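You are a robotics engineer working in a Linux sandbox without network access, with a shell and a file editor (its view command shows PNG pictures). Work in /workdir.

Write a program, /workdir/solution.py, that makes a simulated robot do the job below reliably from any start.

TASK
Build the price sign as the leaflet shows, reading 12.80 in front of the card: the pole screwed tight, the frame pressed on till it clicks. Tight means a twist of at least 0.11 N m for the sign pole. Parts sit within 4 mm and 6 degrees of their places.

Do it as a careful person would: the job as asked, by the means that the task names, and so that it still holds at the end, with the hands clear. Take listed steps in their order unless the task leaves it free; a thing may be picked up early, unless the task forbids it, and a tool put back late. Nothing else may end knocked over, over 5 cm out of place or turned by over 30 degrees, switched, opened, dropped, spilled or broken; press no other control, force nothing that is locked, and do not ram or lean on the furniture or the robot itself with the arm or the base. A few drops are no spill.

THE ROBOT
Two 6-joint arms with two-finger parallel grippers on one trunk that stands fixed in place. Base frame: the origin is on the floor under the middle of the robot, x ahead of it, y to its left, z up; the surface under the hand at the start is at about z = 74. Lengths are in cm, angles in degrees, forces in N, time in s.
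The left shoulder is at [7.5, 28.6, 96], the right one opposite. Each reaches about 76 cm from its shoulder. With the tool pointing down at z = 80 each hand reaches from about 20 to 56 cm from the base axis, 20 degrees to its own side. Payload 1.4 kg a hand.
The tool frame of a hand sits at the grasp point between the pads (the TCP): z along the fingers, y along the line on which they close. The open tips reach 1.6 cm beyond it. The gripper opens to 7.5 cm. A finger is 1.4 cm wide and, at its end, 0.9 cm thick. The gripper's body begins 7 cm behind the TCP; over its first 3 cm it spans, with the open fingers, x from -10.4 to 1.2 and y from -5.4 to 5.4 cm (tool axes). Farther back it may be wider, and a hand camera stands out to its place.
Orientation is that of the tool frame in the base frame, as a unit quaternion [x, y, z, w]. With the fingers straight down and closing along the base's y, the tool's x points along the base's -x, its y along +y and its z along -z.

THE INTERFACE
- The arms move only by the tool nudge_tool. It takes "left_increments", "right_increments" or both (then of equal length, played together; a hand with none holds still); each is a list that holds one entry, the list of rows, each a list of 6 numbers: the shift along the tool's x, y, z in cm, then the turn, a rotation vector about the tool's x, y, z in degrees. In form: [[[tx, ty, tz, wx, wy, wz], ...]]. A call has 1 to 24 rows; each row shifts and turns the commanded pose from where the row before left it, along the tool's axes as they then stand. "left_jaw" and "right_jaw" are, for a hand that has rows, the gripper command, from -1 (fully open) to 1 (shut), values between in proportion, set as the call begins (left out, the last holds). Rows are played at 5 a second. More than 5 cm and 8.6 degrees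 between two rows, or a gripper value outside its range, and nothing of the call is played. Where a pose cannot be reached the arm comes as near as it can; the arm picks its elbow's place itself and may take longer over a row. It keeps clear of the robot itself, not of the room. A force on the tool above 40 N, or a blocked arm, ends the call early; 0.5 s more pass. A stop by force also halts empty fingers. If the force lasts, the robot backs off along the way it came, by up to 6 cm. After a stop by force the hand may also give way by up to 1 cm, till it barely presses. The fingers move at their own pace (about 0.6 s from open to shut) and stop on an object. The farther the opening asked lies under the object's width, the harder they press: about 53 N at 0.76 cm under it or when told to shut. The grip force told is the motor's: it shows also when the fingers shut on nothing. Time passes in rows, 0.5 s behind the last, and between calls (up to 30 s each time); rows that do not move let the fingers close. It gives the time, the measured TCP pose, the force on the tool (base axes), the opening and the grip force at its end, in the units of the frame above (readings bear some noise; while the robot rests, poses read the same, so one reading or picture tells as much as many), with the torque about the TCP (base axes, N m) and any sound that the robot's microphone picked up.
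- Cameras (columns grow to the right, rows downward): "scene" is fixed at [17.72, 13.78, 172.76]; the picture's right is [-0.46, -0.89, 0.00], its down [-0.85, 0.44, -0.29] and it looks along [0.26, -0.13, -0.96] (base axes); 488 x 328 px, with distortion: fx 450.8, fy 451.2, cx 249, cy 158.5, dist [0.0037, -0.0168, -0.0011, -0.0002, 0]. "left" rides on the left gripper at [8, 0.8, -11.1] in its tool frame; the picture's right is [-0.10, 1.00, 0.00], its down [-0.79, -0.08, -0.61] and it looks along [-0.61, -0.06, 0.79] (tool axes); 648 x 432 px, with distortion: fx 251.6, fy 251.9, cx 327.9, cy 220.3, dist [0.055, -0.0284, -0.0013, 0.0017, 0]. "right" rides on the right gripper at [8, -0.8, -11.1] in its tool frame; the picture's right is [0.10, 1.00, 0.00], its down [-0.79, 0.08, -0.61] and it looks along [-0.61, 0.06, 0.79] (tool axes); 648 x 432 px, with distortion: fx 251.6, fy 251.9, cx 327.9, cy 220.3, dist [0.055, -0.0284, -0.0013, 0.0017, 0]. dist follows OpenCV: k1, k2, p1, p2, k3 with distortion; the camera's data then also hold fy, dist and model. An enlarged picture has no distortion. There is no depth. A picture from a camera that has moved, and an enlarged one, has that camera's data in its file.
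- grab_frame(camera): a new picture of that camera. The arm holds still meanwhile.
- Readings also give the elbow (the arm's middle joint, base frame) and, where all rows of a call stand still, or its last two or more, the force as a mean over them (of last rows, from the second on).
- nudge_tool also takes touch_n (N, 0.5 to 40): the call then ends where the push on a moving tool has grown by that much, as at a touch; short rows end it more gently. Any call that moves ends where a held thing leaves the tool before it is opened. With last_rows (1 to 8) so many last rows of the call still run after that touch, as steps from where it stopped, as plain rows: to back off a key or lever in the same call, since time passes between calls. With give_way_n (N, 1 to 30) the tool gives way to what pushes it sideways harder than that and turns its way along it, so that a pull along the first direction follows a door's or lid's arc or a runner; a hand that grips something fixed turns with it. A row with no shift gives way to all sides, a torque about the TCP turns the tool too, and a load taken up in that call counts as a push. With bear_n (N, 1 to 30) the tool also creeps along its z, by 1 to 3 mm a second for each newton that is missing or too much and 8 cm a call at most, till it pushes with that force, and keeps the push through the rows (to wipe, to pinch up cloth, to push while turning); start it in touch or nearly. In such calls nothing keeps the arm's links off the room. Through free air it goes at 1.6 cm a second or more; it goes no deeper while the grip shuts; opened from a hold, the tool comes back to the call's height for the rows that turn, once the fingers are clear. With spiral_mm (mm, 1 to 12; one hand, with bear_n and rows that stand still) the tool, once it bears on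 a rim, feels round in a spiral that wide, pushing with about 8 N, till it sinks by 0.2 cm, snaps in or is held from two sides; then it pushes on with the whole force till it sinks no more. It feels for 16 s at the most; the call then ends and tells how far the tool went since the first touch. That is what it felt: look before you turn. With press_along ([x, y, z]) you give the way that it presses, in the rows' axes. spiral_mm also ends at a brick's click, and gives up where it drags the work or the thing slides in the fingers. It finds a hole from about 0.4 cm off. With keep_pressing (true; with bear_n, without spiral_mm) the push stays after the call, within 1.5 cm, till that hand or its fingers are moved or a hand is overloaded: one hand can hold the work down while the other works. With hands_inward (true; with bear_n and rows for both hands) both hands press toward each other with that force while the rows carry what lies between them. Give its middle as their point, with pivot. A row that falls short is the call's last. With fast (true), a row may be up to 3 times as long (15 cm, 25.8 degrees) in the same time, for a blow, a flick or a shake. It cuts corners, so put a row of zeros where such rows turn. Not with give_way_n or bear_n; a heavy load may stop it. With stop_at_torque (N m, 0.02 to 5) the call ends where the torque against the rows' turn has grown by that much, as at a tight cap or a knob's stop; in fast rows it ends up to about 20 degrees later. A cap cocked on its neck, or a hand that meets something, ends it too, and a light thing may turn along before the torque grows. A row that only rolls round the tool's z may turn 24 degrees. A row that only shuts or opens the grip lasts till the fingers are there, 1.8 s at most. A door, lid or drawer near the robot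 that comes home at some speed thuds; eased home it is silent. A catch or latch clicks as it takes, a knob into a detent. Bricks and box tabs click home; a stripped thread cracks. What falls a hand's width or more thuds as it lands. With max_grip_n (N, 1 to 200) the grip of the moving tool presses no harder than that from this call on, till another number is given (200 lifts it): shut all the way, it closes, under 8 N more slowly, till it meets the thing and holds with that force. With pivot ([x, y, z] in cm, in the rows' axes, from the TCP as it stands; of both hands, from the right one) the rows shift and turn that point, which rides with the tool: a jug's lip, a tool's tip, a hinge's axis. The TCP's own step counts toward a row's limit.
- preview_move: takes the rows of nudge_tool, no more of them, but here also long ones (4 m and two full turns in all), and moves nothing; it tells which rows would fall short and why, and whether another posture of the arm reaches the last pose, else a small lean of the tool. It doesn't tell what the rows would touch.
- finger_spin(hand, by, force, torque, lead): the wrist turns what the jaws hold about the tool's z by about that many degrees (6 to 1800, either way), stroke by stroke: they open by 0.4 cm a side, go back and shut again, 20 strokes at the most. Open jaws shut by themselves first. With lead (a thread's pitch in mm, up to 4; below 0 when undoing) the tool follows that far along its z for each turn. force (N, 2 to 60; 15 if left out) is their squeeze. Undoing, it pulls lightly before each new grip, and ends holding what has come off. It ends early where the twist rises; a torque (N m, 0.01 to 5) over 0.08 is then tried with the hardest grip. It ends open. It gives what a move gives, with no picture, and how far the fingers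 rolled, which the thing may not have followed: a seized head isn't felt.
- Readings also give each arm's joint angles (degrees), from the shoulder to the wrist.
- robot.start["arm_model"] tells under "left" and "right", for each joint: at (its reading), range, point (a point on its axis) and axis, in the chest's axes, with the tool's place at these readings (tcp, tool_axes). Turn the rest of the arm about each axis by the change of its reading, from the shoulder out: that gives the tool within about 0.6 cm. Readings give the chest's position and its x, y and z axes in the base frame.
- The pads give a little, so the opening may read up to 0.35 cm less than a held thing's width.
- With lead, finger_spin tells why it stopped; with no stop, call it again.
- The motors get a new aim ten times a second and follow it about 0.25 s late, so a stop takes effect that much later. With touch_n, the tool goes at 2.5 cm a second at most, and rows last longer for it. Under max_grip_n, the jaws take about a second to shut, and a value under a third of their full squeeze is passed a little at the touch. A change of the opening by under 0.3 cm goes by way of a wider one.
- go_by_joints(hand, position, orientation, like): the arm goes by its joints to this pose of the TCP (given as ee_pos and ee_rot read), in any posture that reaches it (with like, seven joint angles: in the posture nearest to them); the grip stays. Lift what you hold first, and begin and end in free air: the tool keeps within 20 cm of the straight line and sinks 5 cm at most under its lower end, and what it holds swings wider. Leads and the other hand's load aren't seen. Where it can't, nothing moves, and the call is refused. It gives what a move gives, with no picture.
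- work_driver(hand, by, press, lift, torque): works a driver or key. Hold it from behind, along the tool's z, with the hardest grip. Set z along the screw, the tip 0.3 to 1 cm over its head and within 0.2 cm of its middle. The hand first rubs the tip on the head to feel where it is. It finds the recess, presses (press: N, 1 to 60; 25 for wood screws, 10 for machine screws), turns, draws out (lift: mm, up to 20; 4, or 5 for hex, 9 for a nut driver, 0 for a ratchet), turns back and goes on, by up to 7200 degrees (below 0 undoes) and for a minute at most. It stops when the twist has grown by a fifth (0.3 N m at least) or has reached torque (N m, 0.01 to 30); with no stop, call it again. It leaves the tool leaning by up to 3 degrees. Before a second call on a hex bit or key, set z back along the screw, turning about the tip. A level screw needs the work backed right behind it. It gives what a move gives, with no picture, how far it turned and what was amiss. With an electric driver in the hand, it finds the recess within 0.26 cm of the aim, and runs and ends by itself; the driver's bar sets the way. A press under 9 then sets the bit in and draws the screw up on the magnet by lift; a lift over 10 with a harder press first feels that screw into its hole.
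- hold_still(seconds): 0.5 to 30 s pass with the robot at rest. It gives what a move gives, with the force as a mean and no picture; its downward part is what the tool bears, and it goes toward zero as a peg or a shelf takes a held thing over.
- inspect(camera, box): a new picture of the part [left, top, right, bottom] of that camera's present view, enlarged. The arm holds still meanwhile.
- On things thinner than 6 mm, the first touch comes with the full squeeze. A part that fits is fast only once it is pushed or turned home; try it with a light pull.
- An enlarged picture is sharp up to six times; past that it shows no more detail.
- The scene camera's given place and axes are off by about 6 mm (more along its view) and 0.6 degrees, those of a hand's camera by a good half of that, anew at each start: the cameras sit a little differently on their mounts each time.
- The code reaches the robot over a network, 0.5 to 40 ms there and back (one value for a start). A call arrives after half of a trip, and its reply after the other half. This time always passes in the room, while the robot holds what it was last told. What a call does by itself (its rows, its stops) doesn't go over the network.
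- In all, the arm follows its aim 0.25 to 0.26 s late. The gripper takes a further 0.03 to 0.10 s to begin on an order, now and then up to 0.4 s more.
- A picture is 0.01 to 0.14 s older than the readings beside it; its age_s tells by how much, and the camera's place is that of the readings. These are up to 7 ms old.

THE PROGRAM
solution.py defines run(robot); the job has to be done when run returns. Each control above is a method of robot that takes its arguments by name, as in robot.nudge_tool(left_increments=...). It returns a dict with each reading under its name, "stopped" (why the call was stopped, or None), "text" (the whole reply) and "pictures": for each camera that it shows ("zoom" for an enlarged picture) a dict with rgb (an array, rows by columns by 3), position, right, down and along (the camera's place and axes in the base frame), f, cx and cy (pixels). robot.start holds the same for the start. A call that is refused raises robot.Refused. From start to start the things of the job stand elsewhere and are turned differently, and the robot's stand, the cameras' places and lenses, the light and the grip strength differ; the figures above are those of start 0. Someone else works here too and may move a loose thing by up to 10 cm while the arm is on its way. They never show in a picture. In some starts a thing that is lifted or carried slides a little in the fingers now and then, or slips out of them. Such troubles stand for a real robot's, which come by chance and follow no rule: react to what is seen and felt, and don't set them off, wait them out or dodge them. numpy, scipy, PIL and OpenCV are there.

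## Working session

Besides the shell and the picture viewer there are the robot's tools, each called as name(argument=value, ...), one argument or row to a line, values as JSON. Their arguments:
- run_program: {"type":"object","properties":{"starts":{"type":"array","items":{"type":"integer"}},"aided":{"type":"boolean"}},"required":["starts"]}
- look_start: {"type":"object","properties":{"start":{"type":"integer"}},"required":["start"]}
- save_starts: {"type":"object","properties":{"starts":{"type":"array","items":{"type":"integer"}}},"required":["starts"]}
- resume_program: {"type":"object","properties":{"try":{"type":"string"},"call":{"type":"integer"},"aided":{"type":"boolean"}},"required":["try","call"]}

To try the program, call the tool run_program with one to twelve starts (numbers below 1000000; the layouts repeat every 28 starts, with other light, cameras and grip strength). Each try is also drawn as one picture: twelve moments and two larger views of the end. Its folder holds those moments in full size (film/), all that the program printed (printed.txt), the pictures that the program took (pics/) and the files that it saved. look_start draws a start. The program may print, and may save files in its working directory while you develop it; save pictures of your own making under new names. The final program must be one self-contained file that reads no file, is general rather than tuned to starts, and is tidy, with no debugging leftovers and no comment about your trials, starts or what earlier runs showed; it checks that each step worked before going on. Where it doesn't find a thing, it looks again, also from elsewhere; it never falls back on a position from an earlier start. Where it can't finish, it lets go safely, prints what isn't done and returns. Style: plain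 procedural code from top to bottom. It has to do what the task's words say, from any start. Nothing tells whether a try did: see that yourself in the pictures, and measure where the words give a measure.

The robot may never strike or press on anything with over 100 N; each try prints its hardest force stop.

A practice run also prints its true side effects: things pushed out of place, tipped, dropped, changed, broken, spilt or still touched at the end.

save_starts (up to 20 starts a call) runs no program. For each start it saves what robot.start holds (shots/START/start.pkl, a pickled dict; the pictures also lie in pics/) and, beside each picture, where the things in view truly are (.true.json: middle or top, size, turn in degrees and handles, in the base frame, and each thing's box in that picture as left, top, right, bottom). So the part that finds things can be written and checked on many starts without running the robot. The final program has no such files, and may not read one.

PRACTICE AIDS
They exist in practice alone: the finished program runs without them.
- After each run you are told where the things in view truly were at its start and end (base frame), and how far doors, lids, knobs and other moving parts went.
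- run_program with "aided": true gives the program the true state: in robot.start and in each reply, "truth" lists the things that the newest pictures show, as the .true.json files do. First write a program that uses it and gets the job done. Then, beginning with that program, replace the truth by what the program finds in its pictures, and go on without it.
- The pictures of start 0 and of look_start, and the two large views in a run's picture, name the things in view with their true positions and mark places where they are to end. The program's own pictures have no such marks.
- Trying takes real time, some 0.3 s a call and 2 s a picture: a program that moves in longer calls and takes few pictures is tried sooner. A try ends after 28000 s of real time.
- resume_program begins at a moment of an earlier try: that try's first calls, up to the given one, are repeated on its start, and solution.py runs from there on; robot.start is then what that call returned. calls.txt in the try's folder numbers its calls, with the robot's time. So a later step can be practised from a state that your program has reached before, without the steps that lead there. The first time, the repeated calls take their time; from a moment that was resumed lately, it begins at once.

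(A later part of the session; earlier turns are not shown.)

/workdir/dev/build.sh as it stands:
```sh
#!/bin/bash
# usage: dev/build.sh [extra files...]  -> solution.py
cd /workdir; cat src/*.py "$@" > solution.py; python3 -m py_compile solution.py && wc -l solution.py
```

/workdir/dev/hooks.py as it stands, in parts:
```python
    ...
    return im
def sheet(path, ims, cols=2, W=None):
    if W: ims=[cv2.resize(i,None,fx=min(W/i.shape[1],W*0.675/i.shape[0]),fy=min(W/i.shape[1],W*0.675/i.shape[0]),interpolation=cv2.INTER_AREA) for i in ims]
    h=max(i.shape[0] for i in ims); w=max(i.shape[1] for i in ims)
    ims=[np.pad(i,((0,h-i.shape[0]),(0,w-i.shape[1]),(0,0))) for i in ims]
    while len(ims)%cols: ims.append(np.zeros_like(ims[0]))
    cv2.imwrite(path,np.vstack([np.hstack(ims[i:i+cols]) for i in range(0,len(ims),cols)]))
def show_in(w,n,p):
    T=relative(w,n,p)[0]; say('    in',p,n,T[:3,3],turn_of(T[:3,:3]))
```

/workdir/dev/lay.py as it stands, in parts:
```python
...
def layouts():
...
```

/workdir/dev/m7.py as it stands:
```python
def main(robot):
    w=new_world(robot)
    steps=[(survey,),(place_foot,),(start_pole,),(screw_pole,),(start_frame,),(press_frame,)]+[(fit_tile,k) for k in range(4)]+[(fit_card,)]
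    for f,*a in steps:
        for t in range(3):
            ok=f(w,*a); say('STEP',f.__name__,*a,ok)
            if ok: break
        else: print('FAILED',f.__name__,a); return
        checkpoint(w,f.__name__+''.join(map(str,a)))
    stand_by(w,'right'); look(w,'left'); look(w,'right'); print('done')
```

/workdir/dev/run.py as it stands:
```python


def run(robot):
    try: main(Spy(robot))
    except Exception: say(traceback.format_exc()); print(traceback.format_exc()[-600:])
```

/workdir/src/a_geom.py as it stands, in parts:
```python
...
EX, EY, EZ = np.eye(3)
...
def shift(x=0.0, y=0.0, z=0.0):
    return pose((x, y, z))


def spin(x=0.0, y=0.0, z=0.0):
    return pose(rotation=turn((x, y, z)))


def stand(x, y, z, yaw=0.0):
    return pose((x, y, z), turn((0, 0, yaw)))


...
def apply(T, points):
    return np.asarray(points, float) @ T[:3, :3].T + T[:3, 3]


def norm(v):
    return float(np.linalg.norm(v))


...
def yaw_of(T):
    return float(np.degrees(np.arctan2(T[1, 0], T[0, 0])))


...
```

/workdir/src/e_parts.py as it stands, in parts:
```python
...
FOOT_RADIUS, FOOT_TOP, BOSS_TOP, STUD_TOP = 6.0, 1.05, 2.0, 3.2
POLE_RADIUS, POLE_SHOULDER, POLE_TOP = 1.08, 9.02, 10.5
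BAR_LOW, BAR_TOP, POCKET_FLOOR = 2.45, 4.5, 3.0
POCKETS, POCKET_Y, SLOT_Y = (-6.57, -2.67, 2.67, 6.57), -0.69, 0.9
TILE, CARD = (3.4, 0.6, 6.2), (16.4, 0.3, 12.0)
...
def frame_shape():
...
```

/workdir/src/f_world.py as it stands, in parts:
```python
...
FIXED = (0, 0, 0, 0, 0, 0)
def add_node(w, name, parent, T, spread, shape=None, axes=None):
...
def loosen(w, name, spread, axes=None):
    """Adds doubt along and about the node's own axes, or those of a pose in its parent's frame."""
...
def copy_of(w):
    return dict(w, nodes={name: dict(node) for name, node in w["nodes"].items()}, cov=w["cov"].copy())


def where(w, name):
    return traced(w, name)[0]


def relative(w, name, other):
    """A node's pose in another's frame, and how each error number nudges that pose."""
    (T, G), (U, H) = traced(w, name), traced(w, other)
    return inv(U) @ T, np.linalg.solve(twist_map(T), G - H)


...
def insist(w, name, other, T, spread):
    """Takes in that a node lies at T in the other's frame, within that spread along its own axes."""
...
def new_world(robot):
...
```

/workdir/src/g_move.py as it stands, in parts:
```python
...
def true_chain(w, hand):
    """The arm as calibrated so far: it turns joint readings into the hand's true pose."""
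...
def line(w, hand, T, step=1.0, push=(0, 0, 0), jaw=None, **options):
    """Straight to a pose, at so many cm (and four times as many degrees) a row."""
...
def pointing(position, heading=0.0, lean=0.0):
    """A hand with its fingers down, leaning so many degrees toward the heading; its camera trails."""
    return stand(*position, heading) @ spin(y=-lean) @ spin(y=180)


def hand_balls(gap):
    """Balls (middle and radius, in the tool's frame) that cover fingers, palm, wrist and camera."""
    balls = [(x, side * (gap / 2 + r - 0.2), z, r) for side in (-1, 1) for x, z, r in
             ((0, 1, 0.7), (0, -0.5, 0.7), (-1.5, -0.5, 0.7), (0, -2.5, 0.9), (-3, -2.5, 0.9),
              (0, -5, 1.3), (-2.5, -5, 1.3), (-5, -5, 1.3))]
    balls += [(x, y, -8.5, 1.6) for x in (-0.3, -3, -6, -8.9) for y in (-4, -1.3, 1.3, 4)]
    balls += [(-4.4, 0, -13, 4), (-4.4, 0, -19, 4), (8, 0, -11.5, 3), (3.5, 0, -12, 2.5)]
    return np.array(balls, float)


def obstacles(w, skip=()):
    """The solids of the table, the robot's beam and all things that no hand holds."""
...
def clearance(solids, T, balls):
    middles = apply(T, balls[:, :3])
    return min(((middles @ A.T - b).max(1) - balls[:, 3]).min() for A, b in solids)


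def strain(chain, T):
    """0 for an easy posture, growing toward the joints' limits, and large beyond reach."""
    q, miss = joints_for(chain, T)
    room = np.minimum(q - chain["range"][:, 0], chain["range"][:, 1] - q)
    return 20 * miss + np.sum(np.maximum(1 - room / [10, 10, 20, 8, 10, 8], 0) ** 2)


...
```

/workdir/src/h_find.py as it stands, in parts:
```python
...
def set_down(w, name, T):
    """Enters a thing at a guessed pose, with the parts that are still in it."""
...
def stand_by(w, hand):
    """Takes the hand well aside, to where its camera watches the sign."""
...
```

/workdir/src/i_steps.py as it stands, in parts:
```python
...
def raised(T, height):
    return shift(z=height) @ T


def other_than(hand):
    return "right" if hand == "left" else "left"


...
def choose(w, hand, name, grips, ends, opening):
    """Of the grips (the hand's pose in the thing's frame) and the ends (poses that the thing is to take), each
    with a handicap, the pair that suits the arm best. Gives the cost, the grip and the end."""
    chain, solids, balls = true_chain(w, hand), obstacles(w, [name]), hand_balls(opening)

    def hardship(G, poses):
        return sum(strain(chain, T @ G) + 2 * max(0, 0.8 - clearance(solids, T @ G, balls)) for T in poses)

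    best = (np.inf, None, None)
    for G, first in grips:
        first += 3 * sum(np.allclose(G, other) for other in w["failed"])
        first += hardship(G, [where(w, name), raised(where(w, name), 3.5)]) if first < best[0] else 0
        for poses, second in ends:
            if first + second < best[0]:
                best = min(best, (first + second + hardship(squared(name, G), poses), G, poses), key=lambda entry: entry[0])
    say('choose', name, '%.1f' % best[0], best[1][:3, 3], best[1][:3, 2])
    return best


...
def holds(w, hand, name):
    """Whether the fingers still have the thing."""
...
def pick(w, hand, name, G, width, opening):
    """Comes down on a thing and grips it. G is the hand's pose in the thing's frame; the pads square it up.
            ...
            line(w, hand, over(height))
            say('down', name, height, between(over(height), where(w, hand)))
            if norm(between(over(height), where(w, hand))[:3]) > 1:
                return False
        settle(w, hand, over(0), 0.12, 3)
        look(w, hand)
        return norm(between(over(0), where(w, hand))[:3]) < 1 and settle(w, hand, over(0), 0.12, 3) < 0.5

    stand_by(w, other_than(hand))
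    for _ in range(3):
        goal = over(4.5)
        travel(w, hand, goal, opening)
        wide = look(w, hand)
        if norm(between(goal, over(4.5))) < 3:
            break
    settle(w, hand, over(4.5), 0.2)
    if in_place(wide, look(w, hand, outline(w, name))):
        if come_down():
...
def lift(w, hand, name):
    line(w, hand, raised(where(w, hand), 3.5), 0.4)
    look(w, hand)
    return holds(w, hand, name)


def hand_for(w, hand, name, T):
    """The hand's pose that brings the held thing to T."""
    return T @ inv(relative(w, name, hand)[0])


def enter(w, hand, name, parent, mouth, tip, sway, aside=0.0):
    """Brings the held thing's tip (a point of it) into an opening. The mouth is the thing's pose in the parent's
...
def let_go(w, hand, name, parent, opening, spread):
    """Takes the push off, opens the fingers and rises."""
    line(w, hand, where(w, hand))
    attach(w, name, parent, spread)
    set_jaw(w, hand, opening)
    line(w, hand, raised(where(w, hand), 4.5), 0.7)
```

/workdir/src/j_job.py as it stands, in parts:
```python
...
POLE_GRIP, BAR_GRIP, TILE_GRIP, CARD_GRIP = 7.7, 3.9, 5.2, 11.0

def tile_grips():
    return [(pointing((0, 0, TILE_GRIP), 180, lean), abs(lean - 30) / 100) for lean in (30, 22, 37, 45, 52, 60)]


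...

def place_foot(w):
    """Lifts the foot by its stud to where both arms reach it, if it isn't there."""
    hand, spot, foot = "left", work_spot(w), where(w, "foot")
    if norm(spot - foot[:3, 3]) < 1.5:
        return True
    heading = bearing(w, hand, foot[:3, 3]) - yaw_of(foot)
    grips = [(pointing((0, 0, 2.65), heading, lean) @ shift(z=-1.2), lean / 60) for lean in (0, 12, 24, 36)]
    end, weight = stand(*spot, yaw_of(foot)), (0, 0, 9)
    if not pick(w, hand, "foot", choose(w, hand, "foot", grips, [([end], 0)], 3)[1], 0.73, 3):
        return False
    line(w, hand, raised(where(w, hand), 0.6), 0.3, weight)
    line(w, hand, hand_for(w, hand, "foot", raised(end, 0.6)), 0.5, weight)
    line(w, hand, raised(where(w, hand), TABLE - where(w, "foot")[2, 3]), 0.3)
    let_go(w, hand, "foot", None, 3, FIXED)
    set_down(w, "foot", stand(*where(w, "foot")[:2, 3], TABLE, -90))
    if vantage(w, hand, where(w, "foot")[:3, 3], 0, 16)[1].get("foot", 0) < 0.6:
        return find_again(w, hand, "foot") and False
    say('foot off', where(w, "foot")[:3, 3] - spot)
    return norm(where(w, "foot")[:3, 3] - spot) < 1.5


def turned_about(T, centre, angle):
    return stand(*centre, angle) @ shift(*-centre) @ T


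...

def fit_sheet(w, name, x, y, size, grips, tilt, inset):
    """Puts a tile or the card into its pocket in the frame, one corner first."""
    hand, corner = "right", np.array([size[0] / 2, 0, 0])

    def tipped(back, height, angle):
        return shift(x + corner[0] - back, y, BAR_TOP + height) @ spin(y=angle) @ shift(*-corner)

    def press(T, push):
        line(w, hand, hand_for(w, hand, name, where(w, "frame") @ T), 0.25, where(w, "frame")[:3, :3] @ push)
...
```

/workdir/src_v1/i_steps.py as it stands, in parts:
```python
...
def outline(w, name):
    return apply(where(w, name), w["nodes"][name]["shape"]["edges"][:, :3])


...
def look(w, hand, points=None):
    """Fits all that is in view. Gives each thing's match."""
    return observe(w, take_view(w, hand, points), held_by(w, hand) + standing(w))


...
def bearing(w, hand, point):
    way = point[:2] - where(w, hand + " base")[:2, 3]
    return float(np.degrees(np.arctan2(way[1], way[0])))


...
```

View /tmp/m.png

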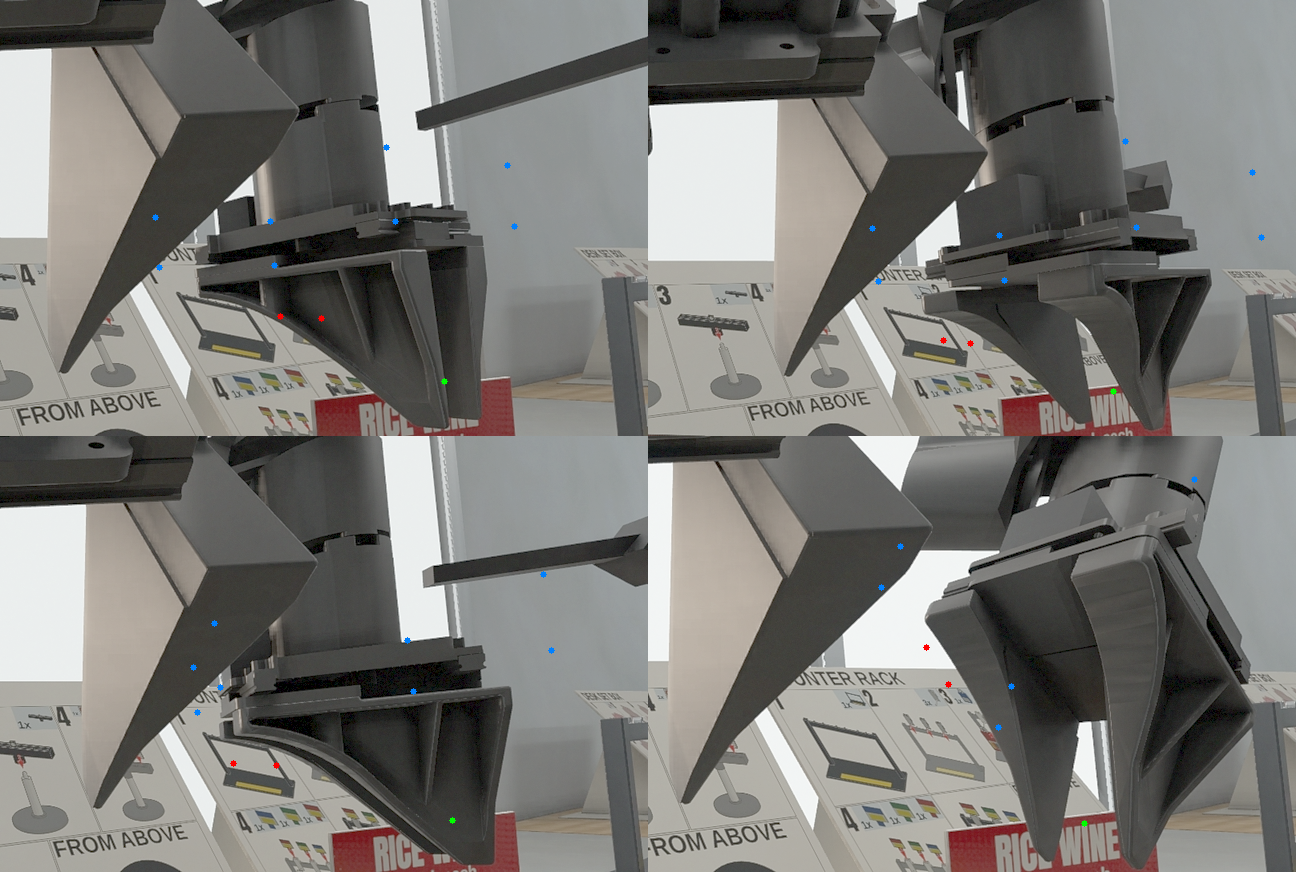

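```bash
cd /workdir
python3 - <<'E'
def sub(p,a,b,n=1):
    s=open(p).read(); assert s.count(a)>=1,(p,a); open(p,'w').write(s.replace(a,b,n))
sub('src/g_move.py','''             ((0, 1, 0.7), (0, -0.5, 0.7), (-1.5, -0.5, 0.7), (0, -2.5, 0.9), (-3, -2.5, 0.9),
              (0, -5, 1.3), (-2.5, -5, 1.3), (-5, -5, 1.3))]''','''             ((0, 1, 0.7), (0, -0.5, 0.7), (0, -2.3, 0.9), (-0.4, -4.6, 1.4), (-3.3, -4.4, 1.4), (-5.8, -5, 1.3),
              (-1.4, 0, 0.7), (-3, -1.1, 0.8), (-4.6, -2.2, 0.95), (-6.2, -3.2, 1.05), (-7.8, -4.1, 1.15),
              (-9.3, -4.9, 1.2))]''')
sub('src/g_move.py','(8, 0, -11.5, 3), (3.5, 0, -12, 2.5)]','(8.7, 0, -11.9, 2.4), (5.5, 0, -12, 1.5), (2.5, 0, -12, 1.5)]')
sub('src/i_steps.py','2 * max(0, 0.8 - clearance(solids, T @ G, balls))','4 * max(0, 0.8 - clearance(solids, T @ G, balls))')
sub('src/i_steps.py',"    say('choose', name, '%.1f' % best[0], best[1][:3, 3], best[1][:3, 2])\n","")
sub('src/i_steps.py',"    stand_by(w, other_than(hand))\n    for _ in range(3):","    say('pick', name, G[:3, 3], G[:3, 2])\n    stand_by(w, other_than(hand))\n    for _ in range(3):")
s=open('src/j_job.py').read()
a=s.index('def tile_grips'); b=s.index('def place_foot')
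s=s[:a]+'''def sheet(w, k):
    """The four tiles and the card in their order: the thing, its grips, the place of its leading corner on the
    frame's top, its tilt as it enters, and how far inside the pocket's end that corner comes down."""
    if k < 4:
        grips = [(pointing((0, 0, TILE_GRIP), 180, lean), abs(lean - 30) / 100) for lean in (30, 22, 37, 45, 52, 60)]
        return w["tiles"][k], grips, (POCKETS[k], POCKET_Y, BAR_TOP), TILE, 10, 0.3
    grips = [(pointing((x, 0, CARD_GRIP), 180 - askew, lean), abs(lean - 40) / 100 + askew / 8 + (6 - x) / 20)
             for askew in (0, 7, 13, 19) for x in (6, 3) for lean in (40, 50, 60)]
    return "card", grips, (0, SLOT_Y, BAR_TOP), CARD, 4, 0.6


def tipped(place, size, tilt):
    """A sheet with its leading corner where it is when the sheet stands at that place, tipped about that corner."""
    return shift(*place) @ shift(size[0] / 2) @ spin(y=tilt) @ shift(-size[0] / 2)


def choose_for_sheet(w, k, frame):
    name, grips, place, size, tilt, _ = sheet(w, k)
    ends = [raised(frame @ tipped(place, size, tilt), 2.8), raised(frame @ shift(*place), POCKET_FLOOR - BAR_TOP)]
    return choose(w, "right", name, grips, [(ends, 0)], 2.6)


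def work_spot(w):
    """The place for the foot, near where it is, at which both arms can do all their work on the sign."""
    left, here, solids = true_chain(w, "left"), where(w, "foot")[:3, 3], obstacles(w, ["foot"])[1:]
    rim = np.array([(6 * np.cos(a), 6 * np.sin(a), 1, 0) for a in np.arange(0, 6.3, 0.2)])

    def hardships(spot):
        yield 2 * max(0, 1.2 - min(clearance(solids, shift(*(here + t * (spot - here))), rim) for t in (0.4, 0.7, 1)))
        heading = bearing(w, "left", spot)
        far = spot + apply(spin(z=heading), 1.2 * EX)
        yield strain(left, pointing(far + 18 * EZ, -90))
        for angle in (-95, -45, 0, 95):
            yield strain(left, pointing(far + 10 * EZ, heading + angle))
        trial, frame = copy_of(w), stand(*(spot + (BOSS_TOP + POLE_SHOULDER) * EZ), -90)
        add_node(trial, "frame", None, shift(y=-0.5) @ frame, FIXED, frame_shape())
        for k in range(4):
            yield choose_for_sheet(trial, k, shift(*apply(spin(z=bearing(w, "right", spot)), 1.2 * EX)) @ frame)[0]
            del trial["nodes"][w["tiles"][k]]

    best = (np.inf, here)
    for move in sorted(((x, y, 0) for x in range(-12, 7, 2) for y in range(-8, 9, 2)), key=norm):
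        cost = 0.1 * norm(move) + 0.6 * any(move)
        for hardship in hardships(here + move) if cost < best[0] else ():
            cost += min(hardship, 20)
            if cost > best[0]:
                break
        best = min(best, (cost, here + move), key=lambda entry: entry[0])
    say('spot', '%.1f' % best[0], best[1] - here)
    return best[1]


'''+s[b:]
a=s.index('def fit_sheet')
s=s[:a]+'''def fit_sheet(w, k):
    """Puts a tile or the card into its pocket in the frame, one corner first, and sets the frame straight by it."""
    hand, (name, _, place, size, tilt, inset) = "right", sheet(w, k)

    def press(offset, angle, push):
        T = where(w, "frame") @ shift(*offset) @ tipped(place, size, angle)
        line(w, hand, hand_for(w, hand, name, T), 0.25, where(w, "frame")[:3, :3] @ push)

    def standing_proud():
        return relative(w, name, "frame")[0][2, 3] - POCKET_FLOOR

    if not holds(w, hand, name):
        if not (pick(w, hand, name, choose_for_sheet(w, k, where(w, "frame"))[1], size[1], 2.6) and lift(w, hand, name)):
            return False
    loosen(w, "frame", (0.05, 0.05, 0.02, 0.2, 0.2, 0.5))
    mouth = shift(-inset) @ tipped(place, size, tilt)
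    if not enter(w, hand, name, "frame", mouth, (size[0] / 2, 0, 0), (0.03, 0.4), inset + 0.2):
        return False
    press((0.1, 0, -0.65), tilt, (1, 0, -0.5))
    press((0.1, 0, -0.7), 0, (1, 0, -1.5))
    for dx, dy, force in ((0, 0, 3), (0.2, 0, 4), (-0.2, 0, 4), (0, 0.2, 5), (0, -0.2, 5), (0, 0, 7)):
        press((dx, dy, -1.7), 0, (0, 0, -force))
        show_in(w, name, 'frame')
        if standing_proud() < 0.25:
            break
    else:
        return False
    askew = yaw_of(relative(w, "frame", "pole")[0])
    if abs(askew) > 2.5:
        say('SQUARING', askew)
        before = relative(w, name, "frame")[0]
        line(w, hand, turned_about(where(w, hand), where(w, "frame")[:3, 3], -askew), 0.3, (0, 0, -2))
        loosen(w, "frame", (0, 0, 0, 0, 0, abs(askew)))
        insist(w, name, "frame", before, (9, 9, 9, 90, 90, 1))
    let_go(w, hand, name, "frame", 2.2, (0.1, 0.1, 0.3, 2, 2, 1))
    seen = [look(w, hand), look(w, "left", outline(w, name))]
    show_in(w, name, 'frame')
    return max(matches.get(name, 0) for matches in seen) > 0.42 and standing_proud() < 0.35
'''
open('src/j_job.py','w').write(s)
E
sed -i 's/^def sheet(path/def contact_sheet(path/' dev/hooks.py dev/dbg.py
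sed -i 's/+\[(fit_tile,k) for k in range(4)\]+\[(fit_card,)\]/+[(fit_sheet,k) for k in range(5)]/' dev/m7.py
cat > dev/t35.py <<'E'
import sys; sys.path.insert(0,'dev')
from lib import *
from lay import layouts
say=print
L=layouts()
for s,l in L.items():
    class R: start=pickle.load(open(f'shots/{s}/start.pkl','rb'))
    w=new_world(R)
    for n,k in (('foot','foot'),('board','board'),('rack','holder'),('easel','card')):
        if l.get(k) is None: break
        set_down(w,n,stand(*l[k]))
    else:
        f=l['frame']; set_down(w,'frame',stand(*f['centre'][:2],f['foot_top_z'][0],f['yaw']))
        w['tiles']=['tile 6','tile 3','tile 0','tile 4']
        t=time.time(); say=lambda *a: print(s,'foot',np.array(l['foot'][:2]),*a,end=' ')
        spot=work_spot(w); dt=time.time()-t
        F=stand(*(spot+11*EZ),-90); add_node(w,'frame',None,F,FIXED,frame_shape()); out=[]
        for k in range(5):
            c,G,_=choose_for_sheet(w,k,F); out.append('%.1f/%d'%(c,round(np.degrees(np.arccos(-G[2,2])))))
            del w['nodes'][sheet(w,k)[0]]
        print('%.0fs'%dt,*out)
E
python3 dev/t35.py
```

```text
Traceback (most recent call last):
  File "/workdir/dev/t35.py", line 16, in <module>
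    spot=work_spot(w); dt=time.time()-t
  File "/workdir/src/j_job.py", line 56, in work_spot
    say('spot', '%.1f' % best[0], best[1] - here)
    ^^^
NameError: name 'say' is not defined
```

```bash
cd /workdir; sed -i 's/^say=print/import lib/; s/t=time.time(); say=lambda/t=time.time(); lib.say=lambda/' dev/t35.py; python3 dev/t35.py | tr -s ' '
```

```text
0 foot [43.1 5.5] spot 2.4 [-2. 2. 0.] 10s 0.1/37 0.1/30 0.1/37 0.1/30 0.1/40
1 foot [33.1 5.5] spot 2.3 [2. 2. 0.] 8s 0.1/37 0.3/22 0.0/30 0.0/30 0.1/40
2 foot [38.1 10.5] spot 1.5 [0. 0. 0.] 9s 0.1/37 0.0/30 0.1/30 0.0/30 0.1/40
3 foot [48.1 10.5] spot 3.0 [-10. 2. 0.] 10s 0.2/45 0.1/37 0.1/37 0.0/30 0.1/40
4 foot [38.1 10.5] spot 2.1 [0. 0. 0.] 13s 0.9/45 0.0/30 0.0/30 0.1/30 0.1/50
6 foot [53.1 5.5] spot 3.3 [-12. 4. 0.] 16s 0.3/45 0.1/37 0.2/37 0.0/30 3.0/60
7 foot [48.1 0.5] spot 2.8 [-10. 4. 0.] 6s 0.1/30 0.0/30 0.0/30 0.1/37 2.6/60
8 foot [38.1 -4.5] spot 2.3 [-4. 4. 0.] 5s 0.0/30 0.0/30 0.1/37 0.0/30 0.1/40
9 foot [38.1 10.5] spot 2.1 [2. 0. 0.] 15s 0.2/45 0.1/37 0.0/30 0.0/30 0.0/40
10 foot [33.1 0.5] spot 2.9 [0. 0. 0.] 10s 1.8/22 0.1/22 0.1/37 0.0/30 0.2/40
11 foot [38.1 10.5] spot 2.2 [2. 0. 0.] 10s 0.2/45 0.1/37 0.0/30 0.2/45 0.0/40
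12 foot [38.1 0.5] spot 2.1 [-2. 2. 0.] 9s 0.0/30 0.1/22 0.1/30 0.1/30 0.0/40
13 foot [43.1 10.5] spot 2.7 [-2. 4. 0.] 10s 0.3/52 0.2/45 0.1/37 0.0/30 0.1/40
14 foot [43.1 10.5] spot 1.6 [0. 0. 0.] 9s 0.2/45 0.2/45 0.1/37 0.1/30 0.1/40
15 foot [53.1 10.5] spot 4.0 [-12. 2. 0.] 18s 1.0/52 0.2/37 0.1/37 0.0/30 0.1/40
16 foot [43.1 15.5] spot 3.2 [-8. 4. 0.] 23s 0.4/52 0.2/45 0.1/37 0.0/30 0.1/50
17 foot [33.1 0.5] spot 1.9 [2. 0. 0.] 8s 0.0/30 0.1/30 0.0/30 0.0/30 1.0/40
18 foot [53.1 15.5] spot 7.6 [-12. 0. 0.] 23s 0.3/52 0.2/45 3.4/52 0.1/30 0.1/50
19 foot [38.1 5.5] spot 1.0 [0. 0. 0.] 1s 0.0/30 0.1/30 0.0/30 0.0/30 0.1/40
20 foot [48.1 5.5] spot 2.6 [-10. 0. 0.] 9s 0.0/30 0.0/30 0.0/30 0.0/30 0.0/40
21 foot [33.1 0.5] spot 1.3 [0. 0. 0.] 2s 0.0/30 0.2/37 0.0/30 0.1/37 0.1/40
22 foot [38.1 0.5] spot 2.0 [-2. 2. 0.] 4s 0.1/30 0.0/30 0.1/30 0.0/30 0.0/40
23 foot [48.1 5.5] spot 2.9 [-8. 4. 0.] 7s 0.2/45 0.1/37 0.1/30 0.0/30 1.8/40
24 foot [33.1 5.5] spot 1.2 [0. 0. 0.] 2s 0.0/30 0.0/30 0.1/22 0.1/37 0.0/40
25 foot [38.1 0.5] spot 2.0 [-2. 2. 0.] 7s 0.0/30 0.1/30 0.1/30 0.1/30 0.0/40
26 foot [48.1 -4.5] spot 3.2 [-12. 6. 0.] 12s 0.1/30 0.3/22 0.1/37 0.0/30 2.8/60
27 foot [48.1 10.5] spot 2.8 [-6. 2. 0.] 13s 0.3/52 0.3/45 0.1/37 0.0/30 0.1/40
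33 foot [33.1 5.5] spot 2.1 [2. 2. 0.] 6s 0.1/37 0.0/30 0.0/30 0.1/37 0.0/40
```

```bash
cd /workdir; sed -i 's/cost = 0.1 \* norm(move) + 0.6 \* any(move)/cost = 0.1 * norm(move) + 1.4 * any(move)/; s/for x in range(-12, 7, 2)/for x in range(-16, 7, 2)/' src/j_job.py; python3 dev/t35.py | tr -s ' ' | awk '{print $1,$6,$7,$8,$9}' | tr '\n' ';'; dev/build.sh dev/hooks.py dev/run.py dev/m7.py
```

```text
0 3.2 [-2. 2. 0.];1 2.4 [0. 0. 0.];2 1.5 [0. 0. 0.];3 3.8 [-10. 2. 0.];4 2.1 [0. 0. 0.];6 4.0 [-14. 0. 0.];7 3.6 [-10. 4. 0.];8 3.1 [-4. 4. 0.];9 2.9 [2. 0. 0.];10 2.9 [0. 0. 0.];11 3.0 [2. 0. 0.];12 2.9 [-2. 2. 0.];13 3.5 [-2. 4. 0.];14 1.6 [0. 0. 0.];15 4.8 [-12. 2. 0.];16 4.0 [-8. 4. 0.];17 2.2 [0. 0. 0.];18 5.6 [-16. 4. 0.];19 1.0 [0. 0. 0.];20 3.4 [-10. 0. 0.];21 1.3 [0. 0. 0.];22 2.8 [-2. 2. 0.];23 3.7 [-8. 4. 0.];24 1.2 [0. 0. 0.];25 2.8 [-2. 2. 0.];26 4.0 [-12. 6. 0.];27 3.6 [-6. 2. 0.];33 2.9 [2. 2. 0.];1592 solution.py
```

run_program(
  starts=[28,29,30,31,35,36,38,46],
)

```text
start 28: the program ran to its end; ended at 500 s after 390 calls; force stops 0; side effects: none; picture: runs/026_start28/film.png
truly, at the start (base frame, cm): number one tile middle [40.9, -19.6, 77.6], turned -94.0 degrees; number two tile middle [33.6, -21.7, 77.6], turned -94.0 degrees; number eight tile middle [34.7, -6.1, 77.6], turned -94.0 degrees; number zero tile middle [41.7, -9.2, 77.6], turned -94.0 degrees; rice wine card middle [48.8, -16.7, 80.5], turned -94.0 degrees; sign pole middle [35.7, 26.3, 80.4], turned -87.0 degrees; number frame middle [50.5, 27.6, 77.0], turned 111.0 degrees; number five tile middle [34.0, -16.5, 77.6], turned -94.0 degrees; number three tile middle [34.3, -11.3, 77.6], turned -94.0 degrees; number nine tile middle [41.3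, -14.4, 77.6], turned -94.0 degrees; tile holder middle [37.7, -14.2, 75.0], turned -94.0 degrees; sign foot middle [43.1, 5.5, 75.6], turned -90.0 degrees; peg board middle [40.7, 26.6, 75.2], turned -87.0 degrees; card holder middle [48.9, -16.7, 75.2], turned -94.0 degrees; display hook middle [34.4, -45.1, 78.7], turned -90.0 degrees; leaflet middle [69.5, 12.8, 87.3], turned -94.0 degrees
truly, at the end (base frame, cm): number one tile middle [42.2, 12.1, 91.1], turned -90.0 degrees; number two tile middle [42.2, 8.2, 91.1], turned -90.0 degrees; number eight tile middle [42.2, 2.9, 91.1], turned -90.0 degrees; number zero tile middle [42.2, -1.0, 91.1], turned -90.0 degrees; rice wine card middle [44.0, 5.5, 94.0], turned -90.0 degrees; sign pole middle [43.0, 5.6, 81.3], turned -16.0 degrees; number frame middle [43.0, 5.6, 88.1], turned -90.0 degrees; number five tile middle [33.9, -16.5, 77.6], turned -94.0 degrees; number three tile middle [34.3, -11.3, 77.6], turned -94.0 degrees; number nine tile middle [41.3, -14.4, 77.6], turned -94.0 degrees; display hook middle [34.4, -45.1, 78.7], turned -90.0 degrees; peg board middle [40.6, 26.6, 75.2], turned -87.0 degrees; tile holder middle [37.7, -14.2, 75.0], turned -94.0 degrees; display hook middle [34.4, -50.5, 78.7], turned -90.0 degrees; card holder middle [48.9, -16.7, 75.2], turned -94.0 degrees; hook holder middle [36.4, -50.5, 76.8], turned -90.0 degrees
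done

start 29: the program ran to its end; ended at 511 s after 409 calls; force stops 0; side effects: none; picture: runs/026_start29/film.png
truly, at the start (base frame, cm): number one tile middle [29.7, -20.8, 77.6], turned -106.0 degrees; number two tile middle [22.1, -21.3, 77.6], turned -106.0 degrees; number eight tile middle [26.4, -6.3, 77.6], turned -106.0 degrees; number zero tile middle [32.6, -10.8, 77.6], turned -106.0 degrees; rice wine card middle [43.0, -22.3, 80.5], turned -86.0 degrees; sign pole middle [22.3, 21.7, 80.4], turned -75.0 degrees; number frame middle [36.2, 27.2, 77.0], turned 140.0 degrees; number nine tile middle [31.2, -15.8, 77.6], turned -106.0 degrees; number five tile middle [23.5, -16.3, 77.6], turned -106.0 degrees; number three tile middle [25.0, -11.3, 77.6], turned -106.0 degrees; tile holder middle [27.7, -14.8, 75.0], turned -106.0 degrees; card holder middle [43.1, -22.3, 75.2], turned -86.0 degrees; sign foot middle [33.1, 5.5, 75.6], turned -90.0 degrees; peg board middle [27.1, 23.0, 75.2], turned -75.0 degrees; display hook middle [24.4, -45.1, 78.7], turned -90.0 degrees; leaflet middle [59.4, 11.9, 87.3], turned -94.0 degrees
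truly, at the end (base frame, cm): number one tile middle [32.2, 12.0, 91.1], turned -89.0 degrees; number two tile middle [32.3, 8.1, 91.1], turned -89.0 degrees; number eight tile middle [32.4, 2.9, 91.1], turned -88.0 degrees; number zero tile middle [32.5, -1.1, 91.1], turned -88.0 degrees; rice wine card middle [33.6, 5.5, 94.0], turned -89.0 degrees; sign pole middle [33.1, 5.5, 81.3], turned -84.0 degrees; number frame middle [33.1, 5.5, 88.1], turned -89.0 degrees; number nine tile middle [31.2, -15.8, 77.6], turned -106.0 degrees; number five tile middle [23.6, -16.3, 77.6], turned -106.0 degrees; card holder middle [43.1, -22.3, 75.2], turned -86.0 degrees; display hook middle [24.4, -45.1, 78.7], turned -90.0 degrees; tile holder middle [27.7, -14.8, 75.0], turned -106.0 degrees; number three tile middle [25.0, -11.3, 77.6], turned -106.0 degrees; peg board middle [27.1, 23.0, 75.2], turned -75.0 degrees; display hook middle [24.4, -50.5, 78.7], turned -90.0 degrees; hook holder middle [26.4, -50.5, 76.8], turned -90.0 degrees
done

start 30: the program ran to its end; ended at 518 s after 419 calls; force stops 0; side effects: none; picture: runs/026_start30/film.png
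truly, at the start (base frame, cm): number one tile middle [38.9, -19.2, 77.6], turned -75.0 degrees; number two tile middle [32.6, -23.6, 77.6], turned -75.0 degrees; number eight tile middle [28.6, -8.5, 77.6], turned -75.0 degrees; number zero tile middle [36.2, -9.1, 77.6], turned -75.0 degrees; rice wine card middle [50.9, -8.3, 80.5], turned -87.0 degrees; sign pole middle [29.3, 27.3, 80.4], turned -78.0 degrees; number frame middle [43.3, 29.9, 76.6], turned 135.0 degrees; number three tile middle [29.9, -13.5, 77.6], turned -75.0 degrees; number nine tile middle [37.6, -14.2, 77.6], turned -75.0 degrees; number five tile middle [31.3, -18.5, 77.6], turned -75.0 degrees; tile holder middle [34.1, -15.1, 75.0], turned -75.0 degrees; sign foot middle [38.1, 10.5, 75.6], turned -90.0 degrees; peg board middle [34.2, 28.4, 75.2], turned -78.0 degrees; card holder middle [51.0, -8.3, 75.2], turned -87.0 degrees; display hook middle [29.4, -40.1, 78.7], turned -90.0 degrees; leaflet middle [66.0, 17.6, 87.3], turned -88.0 degrees
truly, at the end (base frame, cm): number one tile middle [37.2, 17.0, 91.1], turned -89.0 degrees; number two tile middle [37.3, 13.1, 91.1], turned -89.0 degrees; number eight tile middle [37.4, 7.9, 91.1], turned -90.0 degrees; number zero tile middle [37.4, 3.9, 91.1], turned -90.0 degrees; rice wine card middle [39.3, 10.5, 94.0], turned -89.0 degrees; sign pole middle [38.0, 10.5, 81.3], turned -6.0 degrees; number frame middle [38.0, 10.5, 88.1], turned -89.0 degrees; number five tile middle [31.3, -18.5, 77.6], turned -75.0 degrees; number three tile middle [30.0, -13.5, 77.6], turned -75.0 degrees; number nine tile middle [37.6, -14.1, 77.6], turned -75.0 degrees; tile holder middle [34.1, -15.1, 75.0], turned -75.0 degrees; display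 hook middle [29.4, -40.1, 78.7], turned -90.0 degrees; peg board middle [34.2, 28.4, 75.2], turned -78.0 degrees; display hook middle [29.4, -45.5, 78.7], turned -90.0 degrees; hook holder middle [31.4, -45.5, 76.8], turned -90.0 degrees; card holder middle [50.9, -8.3, 75.2], turned -87.0 degrees
done

start 31: the program ran to its end; ended at 664 s after 574 calls; force stops 0; side effects: none; picture: runs/026_start31/film.png
truly, at the start (base frame, cm): number one tile middle [42.5, -18.4, 77.6], turned -120.0 degrees; number two tile middle [34.9, -17.0, 77.6], turned -120.0 degrees; number eight tile middle [42.8, -3.5, 77.6], turned -120.0 degrees; number zero tile middle [47.7, -9.4, 77.6], turned -120.0 degrees; rice wine card middle [57.7, -16.8, 80.5], turned -100.0 degrees; sign pole middle [44.4, 27.7, 80.4], turned -91.0 degrees; number frame middle [57.0, 27.4, 78.2], turned -127.0 degrees; display hook middle [39.4, -45.5, 78.7], turned -90.0 degrees; display hook middle [39.4, -50.9, 78.7], turned -90.0 degrees; display hook middle [39.4, -40.1, 78.7], turned -90.0 degrees; hook holder middle [41.4, -45.5, 76.8], turned -90.0 degrees; chalk box middle [37.6, -63.5, 79.3], turned -95.0 degrees; folded t-shirt middle [34.0, 72.0, 77.1], turned -89.0 degrees; folded t-shirt middle [35.0, 72.4, 75.0], turned -91.0 degrees; paper clip box middle [38.6, -72.5, 78.4], turned -87.0 degrees; peg board middle [49.4, 27.6, 75.2], turned -91.0 degrees
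truly, at the end (base frame, cm): number one tile middle [41.6, 19.0, 91.1], turned -90.0 degrees; number two tile middle [41.5, 15.2, 91.1], turned -90.0 degrees; number eight tile middle [41.6, 9.9, 91.1], turned -90.0 degrees; number zero tile middle [41.6, 6.0, 91.1], turned -90.0 degrees; rice wine card middle [43.2, 12.6, 94.0], turned -89.0 degrees; sign pole middle [42.3, 12.5, 81.3], turned -17.0 degrees; number frame middle [42.3, 12.5, 88.1], turned -90.0 degrees; number five tile middle [37.6, -12.5, 77.6], turned -121.0 degrees; number three tile middle [40.2, -8.1, 77.6], turned -121.0 degrees; number nine tile middle [45.1, -14.0, 77.6], turned -121.0 degrees; tile holder middle [42.0, -12.1, 75.0], turned -121.0 degrees; display hook middle [39.4, -40.1, 78.7], turned -90.0 degrees; display hook middle [39.4, -45.5, 78.7], turned -90.0 degrees; folded t-shirt middle [34.0, 72.0, 77.1], turned -89.0 degrees; peg board middle [49.4, 27.6, 75.2], turned -91.0 degrees; card holder middle [57.6, -16.8, 75.2], turned -100.0 degrees
done

start 35: the program ran to its end; ended at 381 s after 258 calls; force stops 0; side effects: none; picture: runs/026_start35/film.png
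truly, at the start (base frame, cm): number one tile middle [47.3, -31.1, 77.6], turned -109.0 degrees; number two tile middle [39.6, -31.2, 77.6], turned -109.0 degrees; number eight tile middle [44.6, -16.5, 77.6], turned -109.0 degrees; number zero tile middle [50.6, -21.2, 77.6], turned -109.0 degrees; rice wine card middle [60.4, -15.7, 80.5], turned -85.0 degrees; sign pole middle [38.7, 18.4, 80.4], turned -92.0 degrees; number frame middle [51.2, 17.9, 78.2], turned -10.0 degrees; display hook middle [39.4, -55.5, 78.7], turned -90.0 degrees; display hook middle [39.4, -60.9, 78.7], turned -90.0 degrees; display hook middle [39.4, -50.1, 78.7], turned -90.0 degrees; hook holder middle [41.4, -55.5, 76.8], turned -90.0 degrees; chalk box middle [37.6, -73.5, 79.3], turned -95.0 degrees; peg board middle [43.7, 18.3, 75.2], turned -92.0 degrees; sign foot middle [48.1, 0.5, 75.6], turned -90.0 degrees; paper clip box middle [38.6, -82.5, 78.4], turned -87.0 degrees; number three tile middle [43.0, -21.4, 77.6], turned -109.0 degrees
truly, at the end (base frame, cm): number one tile middle [47.3, -31.1, 77.6], turned -109.0 degrees; number two tile middle [39.6, -31.2, 77.6], turned -109.0 degrees; number eight tile middle [44.6, -16.5, 77.6], turned -109.0 degrees; number zero tile middle [50.6, -21.2, 77.6], turned -109.0 degrees; rice wine card middle [60.4, -15.7, 80.5], turned -85.0 degrees; sign pole middle [38.6, 4.2, 81.3], turned -14.0 degrees; number frame middle [38.2, 8.6, 82.5], turned -94.0 degrees; sign foot middle [38.6, 4.2, 75.6], turned -86.0 degrees; peg board middle [43.7, 18.3, 75.2], turned -92.0 degrees; number five tile middle [41.3, -26.3, 77.6], turned -109.0 degrees; number three tile middle [43.0, -21.4, 77.6], turned -109.0 degrees;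 number nine tile middle [48.9, -26.2, 77.6], turned -109.0 degrees; tile holder middle [45.5, -25.0, 75.0], turned -109.0 degrees; display hook middle [39.4, -50.1, 78.7], turned -90.0 degrees; display hook middle [39.4, -55.5, 78.7], turned -90.0 degrees; hook holder middle [41.4, -55.5, 76.8], turned -90.0 degrees
FAILED press_frame []

start 36: the program ran to its end; ended at 529 s after 443 calls; force stops 0; side effects: none; picture: runs/026_start36/film.png
truly, at the start (base frame, cm): number one tile middle [38.8, -30.8, 77.6], turned -98.0 degrees; number two tile middle [31.3, -32.4, 77.6], turned -98.0 degrees; number eight tile middle [33.5, -16.9, 77.6], turned -98.0 degrees; number zero tile middle [40.2, -20.5, 77.6], turned -98.0 degrees; rice wine card middle [49.0, -26.6, 80.5], turned -94.0 degrees; sign pole middle [33.8, 16.9, 80.4], turned -112.0 degrees; number frame middle [45.3, 10.6, 78.2], turned -43.0 degrees; number five tile middle [32.0, -27.2, 77.6], turned -98.0 degrees; number three tile middle [32.7, -22.1, 77.6], turned -98.0 degrees; number nine tile middle [39.5, -25.6, 77.6], turned -98.0 degrees; tile holder middle [36.0, -25.2, 75.0], turned -98.0 degrees; sign foot middle [38.1, -4.5, 75.6], turned -90.0 degrees; peg board middle [38.5, 15.0, 75.2], turned -112.0 degrees; card holder middle [49.0, -26.6, 75.2], turned -94.0 degrees; display hook middle [29.4, -55.1, 78.7], turned -90.0 degrees; display hook middle [29.4, -60.5, 78.7], turned -90.0 degrees
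truly, at the end (base frame, cm): number one tile middle [33.1, 5.8, 91.1], turned -89.0 degrees; number two tile middle [33.2, 1.9, 91.1], turned -89.0 degrees; number eight tile middle [33.3, -3.3, 91.1], turned -89.0 degrees; number zero tile middle [33.4, -7.3, 91.1], turned -89.0 degrees; rice wine card middle [34.8, -0.7, 94.0], turned -89.0 degrees; sign pole middle [34.0, -0.7, 81.3], turned -38.0 degrees; number frame middle [34.0, -0.7, 88.1], turned -89.0 degrees; number five tile middle [32.0, -27.2, 77.6], turned -98.0 degrees; number three tile middle [32.8, -22.1, 77.6], turned -98.0 degrees; number nine tile middle [39.5, -25.6, 77.6], turned -98.0 degrees; tile holder middle [36.0, -25.2, 75.0], turned -98.0 degrees; display hook middle [29.4, -55.1, 78.7], turned -90.0 degrees; card holder middle [49.0, -26.6, 75.2], turned -94.0 degrees; peg board middle [38.4, 15.0, 75.2], turned -112.0 degrees; folded t-shirt middle [24.0, 57.0, 77.1], turned -89.0 degrees; display hook middle [29.4, -60.5, 78.7], turned -90.0 degrees
done

start 38: the program ran to its end; ended at 558 s after 490 calls; force stops 0; side effects: none; picture: runs/026_start38/film.png
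truly, at the start (base frame, cm): number one tile middle [37.2, -27.8, 77.6], turned -83.0 degrees; number two tile middle [30.3, -31.2, 77.6], turned -83.0 degrees; number eight tile middle [28.5, -15.7, 77.6], turned -83.0 degrees; number zero tile middle [36.0, -17.4, 77.6], turned -83.0 degrees; rice wine card middle [43.6, -25.6, 80.5], turned -89.0 degrees; sign pole middle [33.2, 21.1, 80.4], turned -112.0 degrees; number frame middle [42.0, 17.5, 78.2], turned -112.0 degrees; number nine tile middle [36.6, -22.6, 77.6], turned -83.0 degrees; number three tile middle [29.1, -20.9, 77.6], turned -83.0 degrees; number five tile middle [29.7, -26.0, 77.6], turned -83.0 degrees; tile holder middle [33.0, -23.0, 75.0], turned -83.0 degrees; sign foot middle [33.1, 0.5, 75.6], turned -90.0 degrees; card holder middle [43.6, -25.6, 75.2], turned -89.0 degrees; peg board middle [37.9, 19.2, 75.2], turned -112.0 degrees; display hook middle [24.4, -50.1, 78.7], turned -90.0 degrees; leaflet middle [59.8, 7.8, 87.3], turned -91.0 degrees
truly, at the end (base frame, cm): number one tile middle [32.4, 7.0, 91.1], turned -90.0 degrees; number two tile middle [32.4, 3.1, 91.1], turned -90.0 degrees; number eight tile middle [32.4, -2.2, 91.1], turned -90.0 degrees; number zero tile middle [32.4, -6.0, 91.1], turned -90.0 degrees; rice wine card middle [34.0, 0.5, 94.0], turned -90.0 degrees; sign pole middle [33.1, 0.5, 81.3], turned -47.0 degrees; number frame middle [33.1, 0.5, 88.1], turned -90.0 degrees; number five tile middle [29.7, -26.0, 77.6], turned -83.0 degrees; number nine tile middle [36.6, -22.6, 77.6], turned -83.0 degrees; number three tile middle [29.1, -20.9, 77.6], turned -83.0 degrees; tile holder middle [33.0, -23.0, 75.0], turned -83.0 degrees; display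 hook middle [24.4, -50.1, 78.7], turned -90.0 degrees; card holder middle [43.7, -25.6, 75.2], turned -89.0 degrees; peg board middle [37.8, 19.2, 75.2], turned -112.0 degrees; display hook middle [24.4, -55.5, 78.7], turned -90.0 degrees; hook holder middle [26.4, -55.5, 76.8], turned -90.0 degrees
done

start 46: the program ran to its end; ended at 880 s after 779 calls; force stops 0; side effects: price tile is still touched; picture: runs/026_start46/film.png
truly, at the start (base frame, cm): number one tile middle [48.4, -10.0, 77.6], turned -91.0 degrees; number two tile middle [41.1, -12.4, 77.6], turned -91.0 degrees; number eight tile middle [41.5, 3.2, 77.6], turned -91.0 degrees; number zero tile middle [48.6, 0.4, 77.6], turned -91.0 degrees; rice wine card middle [61.1, -11.7, 80.5], turned -108.0 degrees; sign pole middle [51.2, 36.8, 80.4], turned -119.0 degrees; number frame middle [59.5, 32.1, 78.2], turned -119.0 degrees; display hook middle [44.4, -45.9, 78.7], turned -90.0 degrees; display hook middle [44.4, -40.5, 78.7], turned -90.0 degrees; display hook middle [44.4, -35.1, 78.7], turned -90.0 degrees; chalk box middle [42.6, -58.5, 79.3], turned -95.0 degrees; hook holder middle [46.4, -40.5, 76.8], turned -90.0 degrees; paper clip box middle [43.6, -67.5, 78.4], turned -87.0 degrees; folded t-shirt middle [39.0, 77.0, 77.1], turned -89.0 degrees; folded t-shirt middle [40.0, 77.4, 75.0], turned -91.0 degrees; crayon box middle [44.1, -76.5, 79.7], turned -84.0 degrees
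truly, at the end (base frame, cm): number one tile middle [35.9, 27.1, 92.3], turned -100.0 degrees; number two tile middle [41.1, -12.4, 77.6], turned -91.0 degrees; number eight tile middle [41.5, 3.2, 77.6], turned -91.0 degrees; number zero tile middle [48.6, 0.4, 77.6], turned -91.0 degrees; rice wine card middle [61.1, -11.7, 80.5], turned -108.0 degrees; sign pole middle [35.4, 20.6, 81.3], turned -148.0 degrees; number frame middle [35.4, 20.6, 88.1], turned -100.0 degrees; sign foot middle [35.4, 20.6, 75.6], turned -98.0 degrees; peg board middle [52.3, 36.1, 75.2], turned -120.0 degrees; folded t-shirt middle [39.0, 77.0, 77.1], turned -89.0 degrees; number three tile middle [41.4, -2.0, 77.6], turned -91.0 degrees; folded t-shirt middle [40.0, 77.4, 75.0], turned -91.0 degrees; number nine tile middle [48.5, -4.8, 77.6], turned -91.0 degrees; tile holder middle [44.9, -4.7, 75.0], turned -91.0 degrees; number five tile middle [41.2, -7.2, 77.6], turned -91.0 degrees; leaflet middle [79.0, 21.4, 87.3], turned -85.0 degrees
FAILED fit_sheet [0]
```

```bash
cd /workdir; cat > dev/ev.py <<'E'
import sys,re,glob
for d in sorted(glob.glob('/workdir/runs/%s_start%s'%(sys.argv[1],sys.argv[2] if len(sys.argv)>2 else '*'))):
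    out=[];pecks=0
    for l in open(d+'/log.txt'):
        m=re.match(r'\[(\d+) (\d+)\] +(.*)',l)
        if not m: out.append(l.strip()[:100]); continue
        c,t,x=m.groups(); x=re.sub(r' +',' ',x).replace('[ ','[').replace(' ]',']')
        v=[float(a) for a in re.findall(r'-?\d+\.\d*',x)]
        if x.startswith('above'):
            pecks+=1
            if pecks==1 and (max(map(abs,v[3:6]))>.35 or max(map(abs,v[6:9]))>3.5): out.append(f'@{c} slid '+x.split('slid ')[1])
        elif x.startswith('STEP'):
            p=x.split(); n=p[1].replace('fit_sheet','s').replace('start_','').replace('_','')+(p[2] if len(p)>3 else '')
            if p[-1]!='True' or pecks>1: out.append(f'@{c} {n}'+('' if p[-1]=='True' else ':FAIL')+(f' x{pecks}' if pecks>1 else ''))
            pecks=0
        elif x.startswith('REFIT'):
            if v[1]>.62 and (max(map(abs,v[2:5]))>.6 or max(map(abs,v[5:8]))>3): out.append(f'@{c} refit {x.split()[1]} {v[1]} '+' '.join('%.1f'%a for a in v[2:]))
        elif re.match('MOVED|FIND|DROP|SQUAR|NOT ',x) or 'STOP' in x and 'torque' not in x or 'heard' in x and 'snap' not in x: out.append(f'@{c} '+x[:70])
        elif x.startswith('spot') and any(v[1:]): out.append('spot %d %d'%tuple(v[1:3]))
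        elif x.startswith('twist'): out.append('tw %.2f'%v[0])
    print(d.split('start')[-1],'|','; '.join(out))
E
python3 dev/ev.py 026
```

```text
28 | tw 0.33; @387 s4 x2
29 | tw 0.39
30 | tw 0.42
31 | spot -6 2; @119 pole x2; tw 0.59; @281 slid [0.61 0. 0.17 0.03 0.66 -0.59]; @331 s0 x3; @441 s2 x2; @571 s4 x3
35 | spot -10 4; tw 0.43; @160 FIND AGAIN frame frame; @167 frame:FAIL; @213 FIND AGAIN frame foot; @224 pressframe:FAIL; @230 FIND AGAIN frame foot; @241 pressframe:FAIL; @247 FIND AGAIN frame foot; @258 pressframe:FAIL
36 | spot -4 4; @113 pole x2; tw 0.48; @321 s1 x2
38 | tw 0.41; @240 s0 x2; @316 s1:FAIL x3
46 | spot -16 4; tw 0.39; @163 refit frame 0.78 -0.8 1.1 0.0 0.0 0.0 -12.8; @163 refit board 0.81 -0.7 1.0 -0.0 0.0 -0.0 -0.8; @165 FIND AGAIN frame frame; @167 refit rack 0.67 -0.9 -1.1 0.0 0.0 -0.0 -3.1; @172 refit board 0.81 -2.1 0.4 -0.0 -0.0 -0.0 -0.1; @174 refit board 0.67 -3.2 -0.5 -0.0 0.0 0.0 -1.4; @176 MOVED board [0.96 -0.59 0.04 0.02 0.02 179.96]; @181 frame:FAIL; @465 s0:FAIL x9; @615 s0:FAIL x7; @779 s0:FAIL x9
```

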